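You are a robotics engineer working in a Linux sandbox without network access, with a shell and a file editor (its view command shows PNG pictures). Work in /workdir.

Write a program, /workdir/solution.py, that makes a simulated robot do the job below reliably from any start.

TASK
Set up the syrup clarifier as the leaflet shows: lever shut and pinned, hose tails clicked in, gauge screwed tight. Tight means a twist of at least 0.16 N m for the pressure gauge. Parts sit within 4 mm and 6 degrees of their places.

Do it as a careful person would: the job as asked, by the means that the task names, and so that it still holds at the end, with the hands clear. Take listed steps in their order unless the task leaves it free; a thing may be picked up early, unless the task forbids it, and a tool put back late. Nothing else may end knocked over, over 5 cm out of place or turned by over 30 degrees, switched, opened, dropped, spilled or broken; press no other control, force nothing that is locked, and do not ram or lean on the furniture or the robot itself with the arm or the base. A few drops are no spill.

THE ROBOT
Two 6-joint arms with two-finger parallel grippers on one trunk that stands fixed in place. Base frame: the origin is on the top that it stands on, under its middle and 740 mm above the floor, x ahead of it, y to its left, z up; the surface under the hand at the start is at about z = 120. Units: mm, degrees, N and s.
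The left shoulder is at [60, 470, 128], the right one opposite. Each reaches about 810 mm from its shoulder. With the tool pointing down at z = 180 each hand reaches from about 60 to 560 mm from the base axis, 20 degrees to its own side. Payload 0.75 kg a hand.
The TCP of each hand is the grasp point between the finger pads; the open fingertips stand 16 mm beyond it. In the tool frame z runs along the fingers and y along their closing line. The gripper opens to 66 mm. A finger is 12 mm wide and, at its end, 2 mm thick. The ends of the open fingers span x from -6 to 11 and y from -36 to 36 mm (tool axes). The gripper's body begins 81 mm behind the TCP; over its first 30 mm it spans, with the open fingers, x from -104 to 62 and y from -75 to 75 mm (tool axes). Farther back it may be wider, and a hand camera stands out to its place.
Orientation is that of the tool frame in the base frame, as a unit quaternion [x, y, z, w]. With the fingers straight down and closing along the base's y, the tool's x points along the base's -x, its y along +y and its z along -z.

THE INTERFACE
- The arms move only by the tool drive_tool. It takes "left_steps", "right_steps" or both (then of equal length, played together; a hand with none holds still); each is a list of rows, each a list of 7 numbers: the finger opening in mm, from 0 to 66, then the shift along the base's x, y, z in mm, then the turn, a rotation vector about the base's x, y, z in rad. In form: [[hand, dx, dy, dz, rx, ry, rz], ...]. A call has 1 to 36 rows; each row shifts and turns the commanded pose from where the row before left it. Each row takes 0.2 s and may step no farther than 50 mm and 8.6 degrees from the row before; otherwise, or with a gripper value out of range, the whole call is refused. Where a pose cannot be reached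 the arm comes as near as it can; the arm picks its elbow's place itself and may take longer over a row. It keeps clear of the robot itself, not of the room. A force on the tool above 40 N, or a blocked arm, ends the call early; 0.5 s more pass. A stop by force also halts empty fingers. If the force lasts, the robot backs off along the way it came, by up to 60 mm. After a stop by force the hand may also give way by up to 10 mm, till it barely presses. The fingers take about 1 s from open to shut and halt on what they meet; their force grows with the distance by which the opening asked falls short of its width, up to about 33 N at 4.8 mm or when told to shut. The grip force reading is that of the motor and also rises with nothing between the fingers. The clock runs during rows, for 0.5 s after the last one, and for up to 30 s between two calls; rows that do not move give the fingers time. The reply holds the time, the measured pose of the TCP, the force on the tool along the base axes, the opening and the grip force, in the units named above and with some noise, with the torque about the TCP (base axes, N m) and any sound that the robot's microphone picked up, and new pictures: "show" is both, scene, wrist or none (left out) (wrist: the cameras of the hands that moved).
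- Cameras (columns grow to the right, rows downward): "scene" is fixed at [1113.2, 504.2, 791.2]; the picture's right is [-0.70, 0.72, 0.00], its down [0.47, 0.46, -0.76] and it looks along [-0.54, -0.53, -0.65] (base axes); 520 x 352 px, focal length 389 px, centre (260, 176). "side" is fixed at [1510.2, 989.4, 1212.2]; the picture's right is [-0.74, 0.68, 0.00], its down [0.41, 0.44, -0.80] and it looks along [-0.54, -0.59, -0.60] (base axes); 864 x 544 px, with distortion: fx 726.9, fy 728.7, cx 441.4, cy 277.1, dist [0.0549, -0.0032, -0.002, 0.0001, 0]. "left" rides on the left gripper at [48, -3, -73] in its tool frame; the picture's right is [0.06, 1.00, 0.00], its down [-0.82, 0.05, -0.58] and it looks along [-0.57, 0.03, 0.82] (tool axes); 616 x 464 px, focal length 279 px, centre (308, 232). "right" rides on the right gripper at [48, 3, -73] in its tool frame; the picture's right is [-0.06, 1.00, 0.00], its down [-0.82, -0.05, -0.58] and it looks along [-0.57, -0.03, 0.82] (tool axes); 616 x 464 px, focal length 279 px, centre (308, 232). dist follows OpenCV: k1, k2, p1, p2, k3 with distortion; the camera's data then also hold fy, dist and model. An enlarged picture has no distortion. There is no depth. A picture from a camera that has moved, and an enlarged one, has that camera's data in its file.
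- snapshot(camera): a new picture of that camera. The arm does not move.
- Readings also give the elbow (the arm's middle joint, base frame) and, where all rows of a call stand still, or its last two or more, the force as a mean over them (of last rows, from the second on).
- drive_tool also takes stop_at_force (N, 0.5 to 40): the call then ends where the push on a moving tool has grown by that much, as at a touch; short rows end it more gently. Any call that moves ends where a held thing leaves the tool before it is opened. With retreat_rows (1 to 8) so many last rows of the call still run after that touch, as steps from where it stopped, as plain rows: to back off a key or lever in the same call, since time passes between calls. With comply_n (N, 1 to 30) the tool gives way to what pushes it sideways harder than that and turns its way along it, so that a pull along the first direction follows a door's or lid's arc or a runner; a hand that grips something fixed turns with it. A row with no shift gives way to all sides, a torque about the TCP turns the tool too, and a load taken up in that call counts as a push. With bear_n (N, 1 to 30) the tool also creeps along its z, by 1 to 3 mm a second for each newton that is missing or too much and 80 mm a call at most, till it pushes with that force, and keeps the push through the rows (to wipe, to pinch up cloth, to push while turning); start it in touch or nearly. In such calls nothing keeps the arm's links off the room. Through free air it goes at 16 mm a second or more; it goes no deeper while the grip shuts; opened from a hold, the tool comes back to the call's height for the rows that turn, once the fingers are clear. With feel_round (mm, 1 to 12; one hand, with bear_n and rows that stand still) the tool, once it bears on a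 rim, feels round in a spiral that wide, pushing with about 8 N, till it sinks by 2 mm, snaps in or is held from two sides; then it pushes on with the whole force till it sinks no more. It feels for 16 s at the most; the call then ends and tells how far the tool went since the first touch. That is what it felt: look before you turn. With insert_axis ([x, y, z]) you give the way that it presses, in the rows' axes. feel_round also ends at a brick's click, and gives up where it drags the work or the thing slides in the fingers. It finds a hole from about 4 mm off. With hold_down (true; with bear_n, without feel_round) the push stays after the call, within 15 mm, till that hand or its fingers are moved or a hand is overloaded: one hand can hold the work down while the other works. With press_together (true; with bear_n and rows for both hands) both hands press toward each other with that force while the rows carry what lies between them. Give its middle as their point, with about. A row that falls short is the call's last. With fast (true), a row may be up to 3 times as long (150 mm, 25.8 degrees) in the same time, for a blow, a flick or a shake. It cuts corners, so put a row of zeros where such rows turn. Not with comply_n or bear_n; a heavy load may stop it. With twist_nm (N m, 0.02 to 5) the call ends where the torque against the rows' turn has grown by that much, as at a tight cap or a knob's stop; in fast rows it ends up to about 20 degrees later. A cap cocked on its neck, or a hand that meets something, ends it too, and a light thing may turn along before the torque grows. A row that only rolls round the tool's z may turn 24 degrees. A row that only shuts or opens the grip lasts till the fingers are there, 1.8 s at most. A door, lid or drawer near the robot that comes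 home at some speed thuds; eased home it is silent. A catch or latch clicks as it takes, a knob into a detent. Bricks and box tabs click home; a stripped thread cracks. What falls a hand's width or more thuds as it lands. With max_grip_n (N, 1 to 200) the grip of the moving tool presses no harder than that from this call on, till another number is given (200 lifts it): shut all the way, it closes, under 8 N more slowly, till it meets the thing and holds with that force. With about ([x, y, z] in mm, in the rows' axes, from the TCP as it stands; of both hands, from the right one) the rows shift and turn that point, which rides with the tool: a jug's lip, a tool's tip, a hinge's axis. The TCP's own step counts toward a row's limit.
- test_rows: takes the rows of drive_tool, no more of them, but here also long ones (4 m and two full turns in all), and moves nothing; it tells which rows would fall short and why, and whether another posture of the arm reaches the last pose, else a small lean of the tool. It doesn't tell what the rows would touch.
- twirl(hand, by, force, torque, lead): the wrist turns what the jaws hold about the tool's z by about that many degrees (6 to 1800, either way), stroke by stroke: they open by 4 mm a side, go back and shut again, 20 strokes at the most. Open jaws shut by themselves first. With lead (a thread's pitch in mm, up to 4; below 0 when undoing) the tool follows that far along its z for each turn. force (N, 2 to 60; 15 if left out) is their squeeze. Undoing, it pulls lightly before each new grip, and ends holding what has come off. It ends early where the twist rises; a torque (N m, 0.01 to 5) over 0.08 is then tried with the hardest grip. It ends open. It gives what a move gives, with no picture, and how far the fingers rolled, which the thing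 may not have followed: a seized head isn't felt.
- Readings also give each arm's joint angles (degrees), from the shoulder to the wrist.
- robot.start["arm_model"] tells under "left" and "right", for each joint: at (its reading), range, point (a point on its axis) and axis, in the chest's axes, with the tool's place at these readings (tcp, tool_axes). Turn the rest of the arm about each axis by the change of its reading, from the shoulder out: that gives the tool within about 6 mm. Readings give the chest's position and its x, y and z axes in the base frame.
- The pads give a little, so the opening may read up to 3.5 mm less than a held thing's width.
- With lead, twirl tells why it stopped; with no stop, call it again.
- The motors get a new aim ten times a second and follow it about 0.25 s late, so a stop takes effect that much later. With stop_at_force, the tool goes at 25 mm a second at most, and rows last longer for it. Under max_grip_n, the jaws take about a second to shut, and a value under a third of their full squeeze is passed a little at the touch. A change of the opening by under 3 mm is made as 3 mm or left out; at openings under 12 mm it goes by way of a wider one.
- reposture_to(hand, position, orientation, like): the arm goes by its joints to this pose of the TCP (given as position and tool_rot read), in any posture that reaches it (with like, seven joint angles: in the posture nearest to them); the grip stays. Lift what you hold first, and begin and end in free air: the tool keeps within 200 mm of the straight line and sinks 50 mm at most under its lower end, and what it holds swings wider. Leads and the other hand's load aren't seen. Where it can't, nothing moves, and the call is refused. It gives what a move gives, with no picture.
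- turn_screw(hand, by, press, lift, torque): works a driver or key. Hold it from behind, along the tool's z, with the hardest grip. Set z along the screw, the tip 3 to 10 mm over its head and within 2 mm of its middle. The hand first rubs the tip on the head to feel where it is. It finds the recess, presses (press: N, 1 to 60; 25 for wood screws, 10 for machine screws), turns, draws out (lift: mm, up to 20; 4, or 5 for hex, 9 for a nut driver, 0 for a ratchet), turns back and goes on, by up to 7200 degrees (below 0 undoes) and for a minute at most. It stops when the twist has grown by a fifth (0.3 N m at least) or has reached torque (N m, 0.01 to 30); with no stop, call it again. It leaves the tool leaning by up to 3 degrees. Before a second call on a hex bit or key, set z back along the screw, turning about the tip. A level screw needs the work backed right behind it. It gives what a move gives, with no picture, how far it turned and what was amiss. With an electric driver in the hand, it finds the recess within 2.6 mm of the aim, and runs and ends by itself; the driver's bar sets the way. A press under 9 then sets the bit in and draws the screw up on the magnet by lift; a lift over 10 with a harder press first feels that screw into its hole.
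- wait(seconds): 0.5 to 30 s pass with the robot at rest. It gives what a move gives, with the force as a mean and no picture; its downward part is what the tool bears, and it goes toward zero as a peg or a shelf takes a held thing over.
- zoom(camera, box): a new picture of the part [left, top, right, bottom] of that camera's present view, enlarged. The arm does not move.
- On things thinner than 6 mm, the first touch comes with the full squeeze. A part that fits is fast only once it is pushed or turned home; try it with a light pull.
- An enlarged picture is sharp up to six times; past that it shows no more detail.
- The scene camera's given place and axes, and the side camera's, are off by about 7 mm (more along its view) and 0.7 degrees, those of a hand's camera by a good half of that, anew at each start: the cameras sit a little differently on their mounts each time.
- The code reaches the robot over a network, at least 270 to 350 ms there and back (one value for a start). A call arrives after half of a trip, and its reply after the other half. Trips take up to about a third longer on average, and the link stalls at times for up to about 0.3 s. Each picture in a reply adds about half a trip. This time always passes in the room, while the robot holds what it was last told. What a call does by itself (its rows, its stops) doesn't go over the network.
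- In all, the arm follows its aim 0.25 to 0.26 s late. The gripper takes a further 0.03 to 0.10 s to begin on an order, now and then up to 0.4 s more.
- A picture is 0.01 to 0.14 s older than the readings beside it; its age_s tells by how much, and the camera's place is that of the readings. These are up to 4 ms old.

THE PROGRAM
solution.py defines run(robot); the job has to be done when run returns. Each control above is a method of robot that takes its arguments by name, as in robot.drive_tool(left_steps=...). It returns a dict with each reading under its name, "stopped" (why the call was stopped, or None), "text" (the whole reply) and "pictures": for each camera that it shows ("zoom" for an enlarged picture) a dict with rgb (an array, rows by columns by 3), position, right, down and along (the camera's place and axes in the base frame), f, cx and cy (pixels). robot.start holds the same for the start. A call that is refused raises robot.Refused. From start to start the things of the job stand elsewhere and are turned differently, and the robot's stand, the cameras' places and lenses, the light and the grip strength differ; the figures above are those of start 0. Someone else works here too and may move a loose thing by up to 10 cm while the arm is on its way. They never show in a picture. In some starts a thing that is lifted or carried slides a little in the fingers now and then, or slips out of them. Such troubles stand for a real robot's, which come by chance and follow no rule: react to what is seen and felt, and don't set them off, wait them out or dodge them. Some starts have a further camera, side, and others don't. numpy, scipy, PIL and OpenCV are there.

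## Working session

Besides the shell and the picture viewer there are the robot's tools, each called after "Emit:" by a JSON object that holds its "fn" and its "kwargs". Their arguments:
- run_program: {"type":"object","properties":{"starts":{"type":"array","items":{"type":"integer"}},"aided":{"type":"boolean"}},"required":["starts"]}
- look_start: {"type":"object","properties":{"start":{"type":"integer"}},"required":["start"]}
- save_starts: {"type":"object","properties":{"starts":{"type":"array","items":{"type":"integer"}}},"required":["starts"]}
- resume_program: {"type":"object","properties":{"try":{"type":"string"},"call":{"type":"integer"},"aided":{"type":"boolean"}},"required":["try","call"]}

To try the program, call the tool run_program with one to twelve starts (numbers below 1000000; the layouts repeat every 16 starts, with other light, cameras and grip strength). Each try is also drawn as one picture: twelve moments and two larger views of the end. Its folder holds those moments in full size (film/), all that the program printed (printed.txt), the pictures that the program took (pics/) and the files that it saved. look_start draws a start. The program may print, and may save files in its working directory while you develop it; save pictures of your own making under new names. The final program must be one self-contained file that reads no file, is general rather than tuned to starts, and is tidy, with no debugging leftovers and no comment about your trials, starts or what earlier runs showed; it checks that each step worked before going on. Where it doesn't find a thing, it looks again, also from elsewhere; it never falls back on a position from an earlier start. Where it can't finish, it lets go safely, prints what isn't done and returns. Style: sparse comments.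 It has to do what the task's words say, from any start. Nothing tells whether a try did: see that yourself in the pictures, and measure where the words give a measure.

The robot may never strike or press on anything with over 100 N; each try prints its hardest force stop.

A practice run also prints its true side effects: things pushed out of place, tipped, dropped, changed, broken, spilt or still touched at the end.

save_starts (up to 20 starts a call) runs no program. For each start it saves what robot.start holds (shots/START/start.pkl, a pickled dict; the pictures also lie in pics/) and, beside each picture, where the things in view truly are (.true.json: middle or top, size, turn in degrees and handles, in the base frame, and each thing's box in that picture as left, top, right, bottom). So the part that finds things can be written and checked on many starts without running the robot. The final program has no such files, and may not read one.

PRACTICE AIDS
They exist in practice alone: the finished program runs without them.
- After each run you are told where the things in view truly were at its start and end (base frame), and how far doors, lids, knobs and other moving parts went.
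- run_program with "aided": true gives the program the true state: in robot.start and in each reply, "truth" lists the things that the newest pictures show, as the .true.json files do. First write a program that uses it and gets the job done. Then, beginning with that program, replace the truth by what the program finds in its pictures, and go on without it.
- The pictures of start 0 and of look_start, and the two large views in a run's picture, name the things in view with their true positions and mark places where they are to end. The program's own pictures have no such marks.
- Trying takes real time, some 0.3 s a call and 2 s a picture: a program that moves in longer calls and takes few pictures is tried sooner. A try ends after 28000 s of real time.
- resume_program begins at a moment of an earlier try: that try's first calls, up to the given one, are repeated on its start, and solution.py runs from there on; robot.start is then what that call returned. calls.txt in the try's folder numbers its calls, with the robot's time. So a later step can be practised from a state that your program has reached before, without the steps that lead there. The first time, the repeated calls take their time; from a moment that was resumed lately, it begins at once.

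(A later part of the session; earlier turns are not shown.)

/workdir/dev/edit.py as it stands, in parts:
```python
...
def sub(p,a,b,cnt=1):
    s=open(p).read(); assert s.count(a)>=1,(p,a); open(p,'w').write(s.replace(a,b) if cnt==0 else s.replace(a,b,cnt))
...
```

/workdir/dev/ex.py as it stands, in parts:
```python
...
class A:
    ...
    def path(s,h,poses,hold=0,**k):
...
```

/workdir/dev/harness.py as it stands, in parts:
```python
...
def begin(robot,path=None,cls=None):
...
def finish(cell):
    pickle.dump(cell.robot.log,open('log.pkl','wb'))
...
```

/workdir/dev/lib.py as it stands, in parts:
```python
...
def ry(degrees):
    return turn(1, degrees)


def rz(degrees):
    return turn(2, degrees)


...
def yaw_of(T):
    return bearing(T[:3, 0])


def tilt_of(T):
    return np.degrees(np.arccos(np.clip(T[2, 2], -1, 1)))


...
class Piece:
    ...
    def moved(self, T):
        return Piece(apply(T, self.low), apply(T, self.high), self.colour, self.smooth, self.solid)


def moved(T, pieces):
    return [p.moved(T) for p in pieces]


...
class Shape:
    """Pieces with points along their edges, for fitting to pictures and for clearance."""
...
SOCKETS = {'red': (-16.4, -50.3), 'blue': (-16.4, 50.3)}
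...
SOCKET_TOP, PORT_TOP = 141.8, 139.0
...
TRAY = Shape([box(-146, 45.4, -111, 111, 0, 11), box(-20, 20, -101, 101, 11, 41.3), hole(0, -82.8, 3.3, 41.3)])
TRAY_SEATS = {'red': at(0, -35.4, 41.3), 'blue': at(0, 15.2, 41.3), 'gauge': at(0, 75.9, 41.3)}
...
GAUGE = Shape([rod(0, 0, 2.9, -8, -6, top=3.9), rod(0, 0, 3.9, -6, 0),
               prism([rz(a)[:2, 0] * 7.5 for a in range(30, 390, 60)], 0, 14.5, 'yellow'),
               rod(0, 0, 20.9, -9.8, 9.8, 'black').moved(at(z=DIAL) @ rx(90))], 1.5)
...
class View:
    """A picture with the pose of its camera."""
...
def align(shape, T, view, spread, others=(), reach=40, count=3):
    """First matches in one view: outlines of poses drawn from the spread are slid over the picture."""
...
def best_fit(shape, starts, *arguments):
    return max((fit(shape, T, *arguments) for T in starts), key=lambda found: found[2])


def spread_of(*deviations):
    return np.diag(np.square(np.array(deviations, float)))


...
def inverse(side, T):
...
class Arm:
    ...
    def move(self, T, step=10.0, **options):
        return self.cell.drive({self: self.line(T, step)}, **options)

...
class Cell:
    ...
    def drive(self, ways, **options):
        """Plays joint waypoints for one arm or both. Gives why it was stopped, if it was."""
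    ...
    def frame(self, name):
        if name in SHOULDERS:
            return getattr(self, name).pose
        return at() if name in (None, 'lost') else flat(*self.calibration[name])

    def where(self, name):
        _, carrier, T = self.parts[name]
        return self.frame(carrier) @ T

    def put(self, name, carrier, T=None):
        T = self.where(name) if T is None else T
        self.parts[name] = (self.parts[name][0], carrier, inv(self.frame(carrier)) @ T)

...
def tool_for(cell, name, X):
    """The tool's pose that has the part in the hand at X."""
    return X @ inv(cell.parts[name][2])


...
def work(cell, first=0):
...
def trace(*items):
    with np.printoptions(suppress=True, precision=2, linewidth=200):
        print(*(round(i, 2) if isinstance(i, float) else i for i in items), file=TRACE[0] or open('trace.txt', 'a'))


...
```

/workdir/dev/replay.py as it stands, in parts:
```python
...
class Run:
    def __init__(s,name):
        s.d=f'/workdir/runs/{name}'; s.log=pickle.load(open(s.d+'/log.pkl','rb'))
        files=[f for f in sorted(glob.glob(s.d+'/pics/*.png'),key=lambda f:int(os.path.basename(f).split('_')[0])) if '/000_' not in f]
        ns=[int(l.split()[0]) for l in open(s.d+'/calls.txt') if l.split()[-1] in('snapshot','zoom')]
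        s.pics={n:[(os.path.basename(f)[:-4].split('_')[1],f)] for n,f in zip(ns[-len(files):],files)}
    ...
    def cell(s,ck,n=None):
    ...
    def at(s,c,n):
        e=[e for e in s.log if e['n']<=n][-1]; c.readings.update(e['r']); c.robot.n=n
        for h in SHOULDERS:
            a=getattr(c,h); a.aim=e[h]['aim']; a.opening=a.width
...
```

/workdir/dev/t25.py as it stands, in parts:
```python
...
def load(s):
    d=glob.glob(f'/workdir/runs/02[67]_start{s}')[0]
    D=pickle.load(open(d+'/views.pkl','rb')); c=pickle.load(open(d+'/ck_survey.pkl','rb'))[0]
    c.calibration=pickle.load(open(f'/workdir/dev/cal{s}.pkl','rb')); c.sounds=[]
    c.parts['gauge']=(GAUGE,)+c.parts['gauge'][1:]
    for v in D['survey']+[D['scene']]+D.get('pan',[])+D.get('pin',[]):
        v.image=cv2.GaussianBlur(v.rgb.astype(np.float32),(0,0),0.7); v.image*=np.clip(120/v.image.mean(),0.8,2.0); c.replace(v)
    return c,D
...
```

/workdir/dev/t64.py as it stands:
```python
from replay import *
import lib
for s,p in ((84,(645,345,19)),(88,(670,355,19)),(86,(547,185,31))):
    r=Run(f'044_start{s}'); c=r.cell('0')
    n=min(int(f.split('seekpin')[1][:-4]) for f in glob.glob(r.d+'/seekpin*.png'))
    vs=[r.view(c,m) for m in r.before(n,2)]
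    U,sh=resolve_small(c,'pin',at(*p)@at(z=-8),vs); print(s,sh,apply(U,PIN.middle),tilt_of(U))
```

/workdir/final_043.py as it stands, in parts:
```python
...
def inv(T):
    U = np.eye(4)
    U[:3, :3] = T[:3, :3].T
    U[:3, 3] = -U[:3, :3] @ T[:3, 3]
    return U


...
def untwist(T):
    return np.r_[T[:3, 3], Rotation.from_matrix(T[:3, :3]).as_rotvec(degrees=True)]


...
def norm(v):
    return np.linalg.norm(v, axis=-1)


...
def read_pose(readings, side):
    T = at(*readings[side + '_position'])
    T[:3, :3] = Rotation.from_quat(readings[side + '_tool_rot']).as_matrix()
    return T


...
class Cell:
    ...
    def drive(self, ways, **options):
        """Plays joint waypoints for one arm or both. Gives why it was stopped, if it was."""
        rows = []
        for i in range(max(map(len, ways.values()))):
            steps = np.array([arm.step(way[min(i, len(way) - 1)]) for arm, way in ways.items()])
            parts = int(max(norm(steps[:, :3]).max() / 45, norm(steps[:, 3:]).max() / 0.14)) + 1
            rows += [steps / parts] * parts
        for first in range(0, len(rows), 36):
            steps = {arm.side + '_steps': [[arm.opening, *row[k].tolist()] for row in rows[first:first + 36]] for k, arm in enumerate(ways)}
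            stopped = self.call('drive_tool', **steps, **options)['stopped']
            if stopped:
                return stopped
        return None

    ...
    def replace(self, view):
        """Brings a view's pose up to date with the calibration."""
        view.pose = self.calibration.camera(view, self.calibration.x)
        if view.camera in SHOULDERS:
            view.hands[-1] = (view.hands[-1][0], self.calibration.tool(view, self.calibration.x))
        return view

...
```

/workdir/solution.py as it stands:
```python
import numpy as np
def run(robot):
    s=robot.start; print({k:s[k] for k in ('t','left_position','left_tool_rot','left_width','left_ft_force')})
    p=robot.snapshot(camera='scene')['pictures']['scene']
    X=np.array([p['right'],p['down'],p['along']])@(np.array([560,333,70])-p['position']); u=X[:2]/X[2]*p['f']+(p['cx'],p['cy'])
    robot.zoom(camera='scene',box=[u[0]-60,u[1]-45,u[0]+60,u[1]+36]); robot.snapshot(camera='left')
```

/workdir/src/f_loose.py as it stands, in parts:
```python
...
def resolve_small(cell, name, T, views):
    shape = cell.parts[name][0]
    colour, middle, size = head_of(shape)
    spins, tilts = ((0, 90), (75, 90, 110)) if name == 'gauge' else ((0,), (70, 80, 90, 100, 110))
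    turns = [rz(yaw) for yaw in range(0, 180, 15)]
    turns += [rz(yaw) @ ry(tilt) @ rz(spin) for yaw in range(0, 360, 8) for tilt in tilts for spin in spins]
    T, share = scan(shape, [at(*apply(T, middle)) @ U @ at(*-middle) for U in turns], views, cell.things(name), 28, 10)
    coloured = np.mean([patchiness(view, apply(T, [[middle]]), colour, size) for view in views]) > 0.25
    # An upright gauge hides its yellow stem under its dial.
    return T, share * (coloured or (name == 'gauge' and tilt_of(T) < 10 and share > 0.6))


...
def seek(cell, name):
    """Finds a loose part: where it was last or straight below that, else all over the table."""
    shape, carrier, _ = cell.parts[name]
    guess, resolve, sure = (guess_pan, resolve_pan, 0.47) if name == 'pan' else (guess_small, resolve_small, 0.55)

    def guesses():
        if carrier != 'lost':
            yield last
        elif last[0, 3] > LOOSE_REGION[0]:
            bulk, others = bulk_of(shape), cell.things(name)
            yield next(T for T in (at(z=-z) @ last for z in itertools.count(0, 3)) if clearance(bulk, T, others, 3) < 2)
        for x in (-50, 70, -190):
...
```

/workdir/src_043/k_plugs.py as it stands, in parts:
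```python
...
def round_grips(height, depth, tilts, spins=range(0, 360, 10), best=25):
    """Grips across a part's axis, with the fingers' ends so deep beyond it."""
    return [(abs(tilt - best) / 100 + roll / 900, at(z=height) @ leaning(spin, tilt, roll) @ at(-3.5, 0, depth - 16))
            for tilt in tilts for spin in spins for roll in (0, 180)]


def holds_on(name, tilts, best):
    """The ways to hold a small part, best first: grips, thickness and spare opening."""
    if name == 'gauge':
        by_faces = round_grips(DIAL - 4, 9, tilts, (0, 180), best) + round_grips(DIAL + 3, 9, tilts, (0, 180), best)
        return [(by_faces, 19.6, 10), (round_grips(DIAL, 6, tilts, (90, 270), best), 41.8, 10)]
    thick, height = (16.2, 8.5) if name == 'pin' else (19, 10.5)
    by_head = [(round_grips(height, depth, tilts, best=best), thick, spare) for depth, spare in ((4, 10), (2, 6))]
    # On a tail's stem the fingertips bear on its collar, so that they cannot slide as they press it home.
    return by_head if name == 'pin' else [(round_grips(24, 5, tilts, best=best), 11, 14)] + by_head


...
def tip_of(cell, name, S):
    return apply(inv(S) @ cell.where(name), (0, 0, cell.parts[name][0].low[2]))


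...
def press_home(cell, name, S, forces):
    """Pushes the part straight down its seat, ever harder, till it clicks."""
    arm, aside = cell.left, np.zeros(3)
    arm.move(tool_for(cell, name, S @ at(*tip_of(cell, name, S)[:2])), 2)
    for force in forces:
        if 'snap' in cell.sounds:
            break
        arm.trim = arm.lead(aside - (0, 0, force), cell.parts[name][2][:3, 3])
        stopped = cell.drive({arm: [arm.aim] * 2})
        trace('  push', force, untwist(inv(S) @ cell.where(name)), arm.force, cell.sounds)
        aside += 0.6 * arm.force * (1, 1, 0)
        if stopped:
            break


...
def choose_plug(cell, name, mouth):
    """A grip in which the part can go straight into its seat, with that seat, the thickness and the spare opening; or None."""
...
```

View /workdir/pics/b.png

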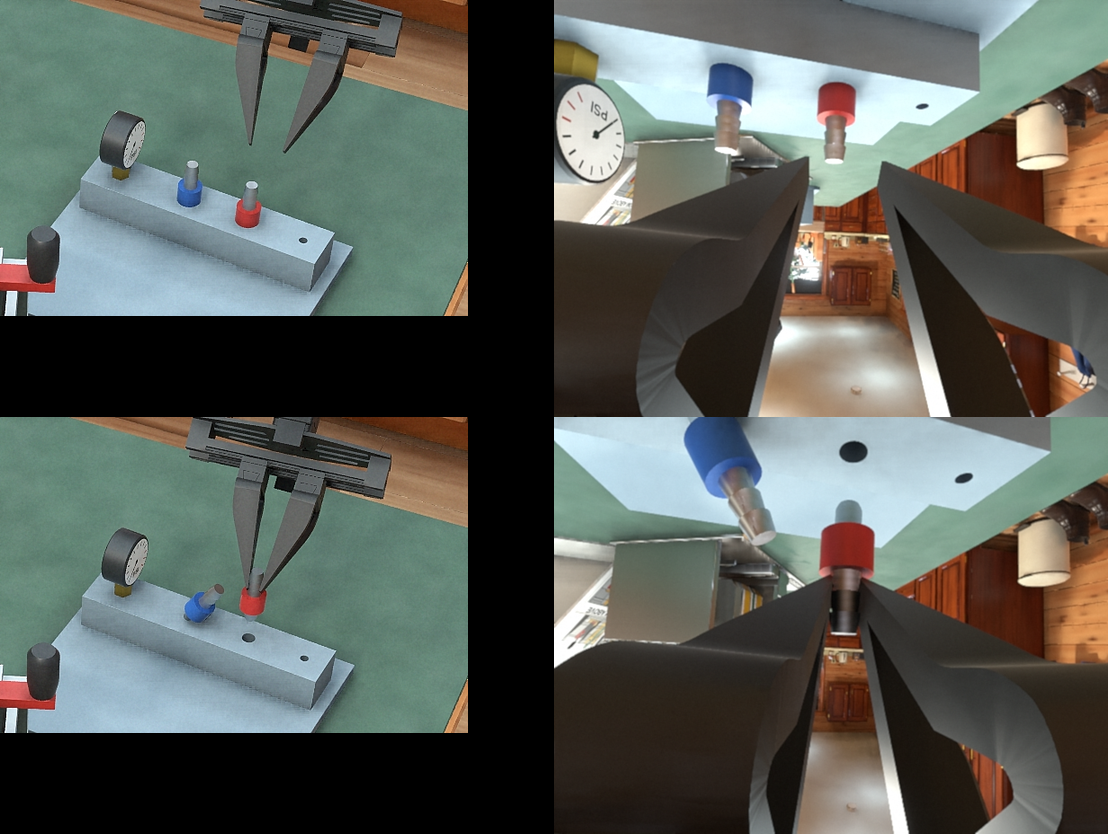

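```bash
cd /workdir; cp final_043.py solution.py; cd dev; cat > t65.py <<'EOF'
from replay import *
import sys
for d in sys.argv[1:]:
  for d in sorted(glob.glob('/workdir/runs/'+d)):
    L=pickle.load(open(d+'/log.pkl','rb')); L=[e for e in L if e['name']=='drive_tool']; out=[]
    for a,b,c in zip(L,L[1:],L[2:]):
        P=[np.array(e['r']['left_position']) for e in (a,b,c)]
        if a['r']['left_width']-b['r']['left_width']>6 and b['r']['left_width']<22 and 20<P[2][2]-P[1][2]<45 and 45<P[1][2]<100 and P[1][1]>200:
            R=[read_pose(e['r'],'left') for e in (b,c)]
            out.append(f"w{b['r']['left_width']:.0f} shut{(P[1]-P[0])[:2].round(1)} lift{(P[2]-P[1]).round(1)} rot{norm(untwist(inv(R[0])@R[1])[3:]):.1f} F{np.round(b['r']['left_ft_force'])}")
    print(d[-11:],' | '.join(out).replace('  ',' '))
EOF
python3 t65.py '037*' '038*' '040*' '036_start6[0-3]'
```

```text
037_start64 w9 shut[ 1.6 -1.5] lift[-1.3 0.3 26.5] rot0.9 F[-3. 0. 2.] | w9 shut[-0.2 0.4] lift[-0.4 0.5 29.2] rot0.6 F[ 1. -1. 4.] | w19 shut[-0.1 -1.2] lift[-0.7 0.3 31.4] rot0.1 F[ 2. -2. -0.]
038_start66 w9 shut[0.6 0. ] lift[-0.5 0.8 27.1] rot0.8 F[-4. 0. 1.] | w9 shut[ 1. -0.6] lift[-1.4 -0.1 28.6] rot0.6 F[-2. 2. 0.] | w19 shut[0.9 0. ] lift[-1.1 -0.9 29.4] rot0.8 F[-4. -1. 2.]
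040_start62 w9 shut[ 0.8 -0.1] lift[-1.8 0. 29.8] rot0.4 F[1. 1. 0.] | w9 shut[0. 0.3] lift[-0.2 -0.1 29.2] rot0.6 F[ 6. -4. -1.] | w9 shut[ 0.4 -0.5] lift[-0.7 0.5 28.9] rot0.3 F[-2. 0. 0.] | w19 shut[0.1 0.3] lift[-0.9 0.4 29.6] rot0.5 F[ 5. -4. -0.]
036_start60 w14 shut[-0.9 0.7] lift[-1.6 -0.7 28.2] rot0.7 F[-4. 2. 0.] | w18 shut[ 0. -0.5] lift[-0.7 0.3 29. ] rot0.5 F[-0. 1. 4.] | w18 shut[-0.1 -0.6] lift[-0.7 0.3 29.7] rot0.3 F[-0. 1. -1.] | w19 shut[0.2 0.2] lift[-1.1 0.5 30.9] rot0.3 F[ 2. -1. -1.]
036_start61 w18 shut[-0.2 -0.2] lift[ 0.1 -0.8 28.4] rot0.8 F[2. 1. 4.] | w18 shut[0.2 0.7] lift[ 0.4 0.2 28. ] rot1.0 F[-2. -0. 2.] | w19 shut[-0.1 -0.6] lift[-0.9 0.1 28.8] rot0.4 F[-0. 2. 3.]
036_start62 w2 shut[ 0.5 -0.2] lift[-2.4 0.4 26.6] rot0.8 F[2. 1. 4.] | w14 shut[-0.8 0. ] lift[-0.8 -0.2 31.2] rot0.6 F[ 5. -0. 0.] | w17 shut[-0.2 -0.8] lift[-1.1 0.6 28.8] rot0.7 F[1. 1. 4.] | w17 shut[0.5 0.4] lift[-0.5 0.3 30.1] rot0.7 F[ 3. -3. 0.] | w19 shut[0.1 0.4] lift[-0.1 -0.4 29.6] rot0.8 F[ 4. -4. 1.]
036_start63 w18 shut[-0.4 -1.1] lift[-1.1 1.4 26.4] rot0.7 F[2. 2. 5.] | w18 shut[-0.1 0. ] lift[-1.1 0.6 28.9] rot0.3 F[-2. 0. 3.] | w19 shut[ 0.1 -0.2] lift[-1.3 0.3 31.1] rot0.6 F[ 0. -0. 1.]
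```

```bash
cd /workdir; for f in runs/03[56]_*/trace.txt; do grep "seek pin" $f | awk '{printf "%s ", $3}'; echo -n "| "; done; cd dev; cat > e1.py <<'EOF'
from edit import *
p='/workdir/src/f_loose.py'
sub(p,'''    turns += [rz(yaw) @ ry(tilt) @ rz(spin) for yaw in range(0, 360, 8) for tilt in tilts for spin in spins]
''','''    turns += [rz(yaw) @ ry(tilt) @ rz(yaw_of(T) - yaw) for tilt in (15, 30, 48) for yaw in range(0, 360, 450 // tilt)]
    turns += [rz(yaw) @ ry(tilt) @ rz(spin) for yaw in range(0, 360, 8) for tilt in tilts for spin in spins]
''')
sub(p,"tilt_of(T) < 10 and share","tilt_of(T) < 35 and share")
p='/workdir/src/k_plugs.py'
sub(p,'round_grips(24, 5,','round_grips(25, 5,')
sub(p,'''    arm, aside = cell.left, np.zeros(3)
    arm.move(tool_for(cell, name, S @ at(*tip_of(cell, name, S)[:2])), 2)
''','''    arm, aside, home = cell.left, np.zeros(3), S @ at(*tip_of(cell, name, S)[:2])
    arm.move(tool_for(cell, name, home), 2)
''')
sub(p,'''        stopped = cell.drive({arm: [arm.aim] * 2})
        trace('  push',''','''        slid = np.clip(cell.where(name)[2, 3] - home[2, 3], -5, 0)
        stopped = cell.drive({arm: [inverse('left', tool_for(cell, name, at(z=slid) @ home))] * 2})
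        trace('  push',''')
EOF
python3 e1.py; cd ..; python3 dev/build.py; cd dev; python3 t64.py; cat > t66.py <<'EOF'
from replay import *
import time
r0=Run('036_start75'); c=r0.cell('7')
d='/workdir/runs/043_start91'
files=[f for f in sorted(glob.glob(d+'/pics/*.png'),key=lambda f:int(os.path.basename(f).split('_')[0])) if '/000_' not in f]
ns=[int(l.split()[0]) for l in open(d+'/calls.txt') if l.split()[-1] in('snapshot','zoom')]
vs=[]
for n,f in zip(ns,files):
    if n in(653,655):
        pic=json.load(open(f[:-4]+'.json')); pic['rgb']=np.array(Image.open(f).convert('RGB')); v=View('left',pic)
        sp=spread_of(15,15,15,3,3,3); T=c.frame('tray'); sh=Shape(TRAY.pieces+moved(TRAY_SEATS['gauge'],GAUGE.pieces))
        U,_,s=best_fit(sh,align(sh,T,v,sp,(),75,8),[v],sp); v.pose=T@inv(U)@v.pose; print(s); vs.append(v)
t=time.time(); U,s=resolve_small(c,'blue',c.where('blue'),vs); print(s,untwist(inv(c.where('blue'))@U),tilt_of(U),time.time()-t)
c.put('blue',None,U); print(choose_plug(c,'blue',at(*SOCKETS['blue'],SOCKET_TOP)) is not None)
EOF
python3 t66.py
```

```text
| 0.49 0.18 0.23 0.29 0.43 0.39 0.35 0.46 0.4 0.44 0.44 0.61 0.25 0.35 0.32 | 0.74 0.69 0.69 | 0.7 0.73 0.69 | 0.53 0.4 0.42 0.3 0.68 | 0.77 0.77 | 0.77 0.81 0.69 | 0.34 0.41 0.17 0.69 0.73 | 0.89 0.91 | 0.82 0.73 | 0.53 0.66 0.64 | 0.79 0.77 | 0.86 0.78 | 0.57 0.67 0.64 0.66 | 0.81 0.8 0.65 | 0.0 0.0 0.0 0.78 0.76 0.77 | 0.77 0.75 0.79 | 0.75 0.75 0.74 | 0.67 0.69 0.67 | 0.7 0.77 0.74 | 0.82 0.77 | 0.65 0.67 | 0.78 0.82 | 0.77 0.83 | 84 0.8485714285714285 [646.18 344.85  21.33] 0.29124629533454083
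88 0.9047619047619048 [666.03 356.44  20.89] 0.31905980502290265
86 0.7588424437299035 [547.42 185.7   20.75] 0.698759692356498
0.768688293370945
0.687984496124031
0.8313953488372093 [-0.23 -3.46  6.59 30.26 -0.48  1.37] 30.265822910790014 2.643760919570923
plan blue 0.28 tilts 30.93 50.0 grip [ 3.97  4.73 34.75] [-0.49 -0.59 -0.64] to [452.34 -53.5  141.8 ]
True
```

```bash
cd /workdir; sed -i 's/(guess_small, resolve_small, 0.55)/(guess_small, resolve_small, 0.63)/' src/f_loose.py; python3 dev/build.py; cp -r src src_047; cat > solution.py <<'EOF'
import sys; sys.path.insert(0,'/workdir/dev')
from harness import *
def run(robot):
    c=begin(robot)
    try: work(c)
    finally: finish(c)
EOF
```

```text
(no output)
```

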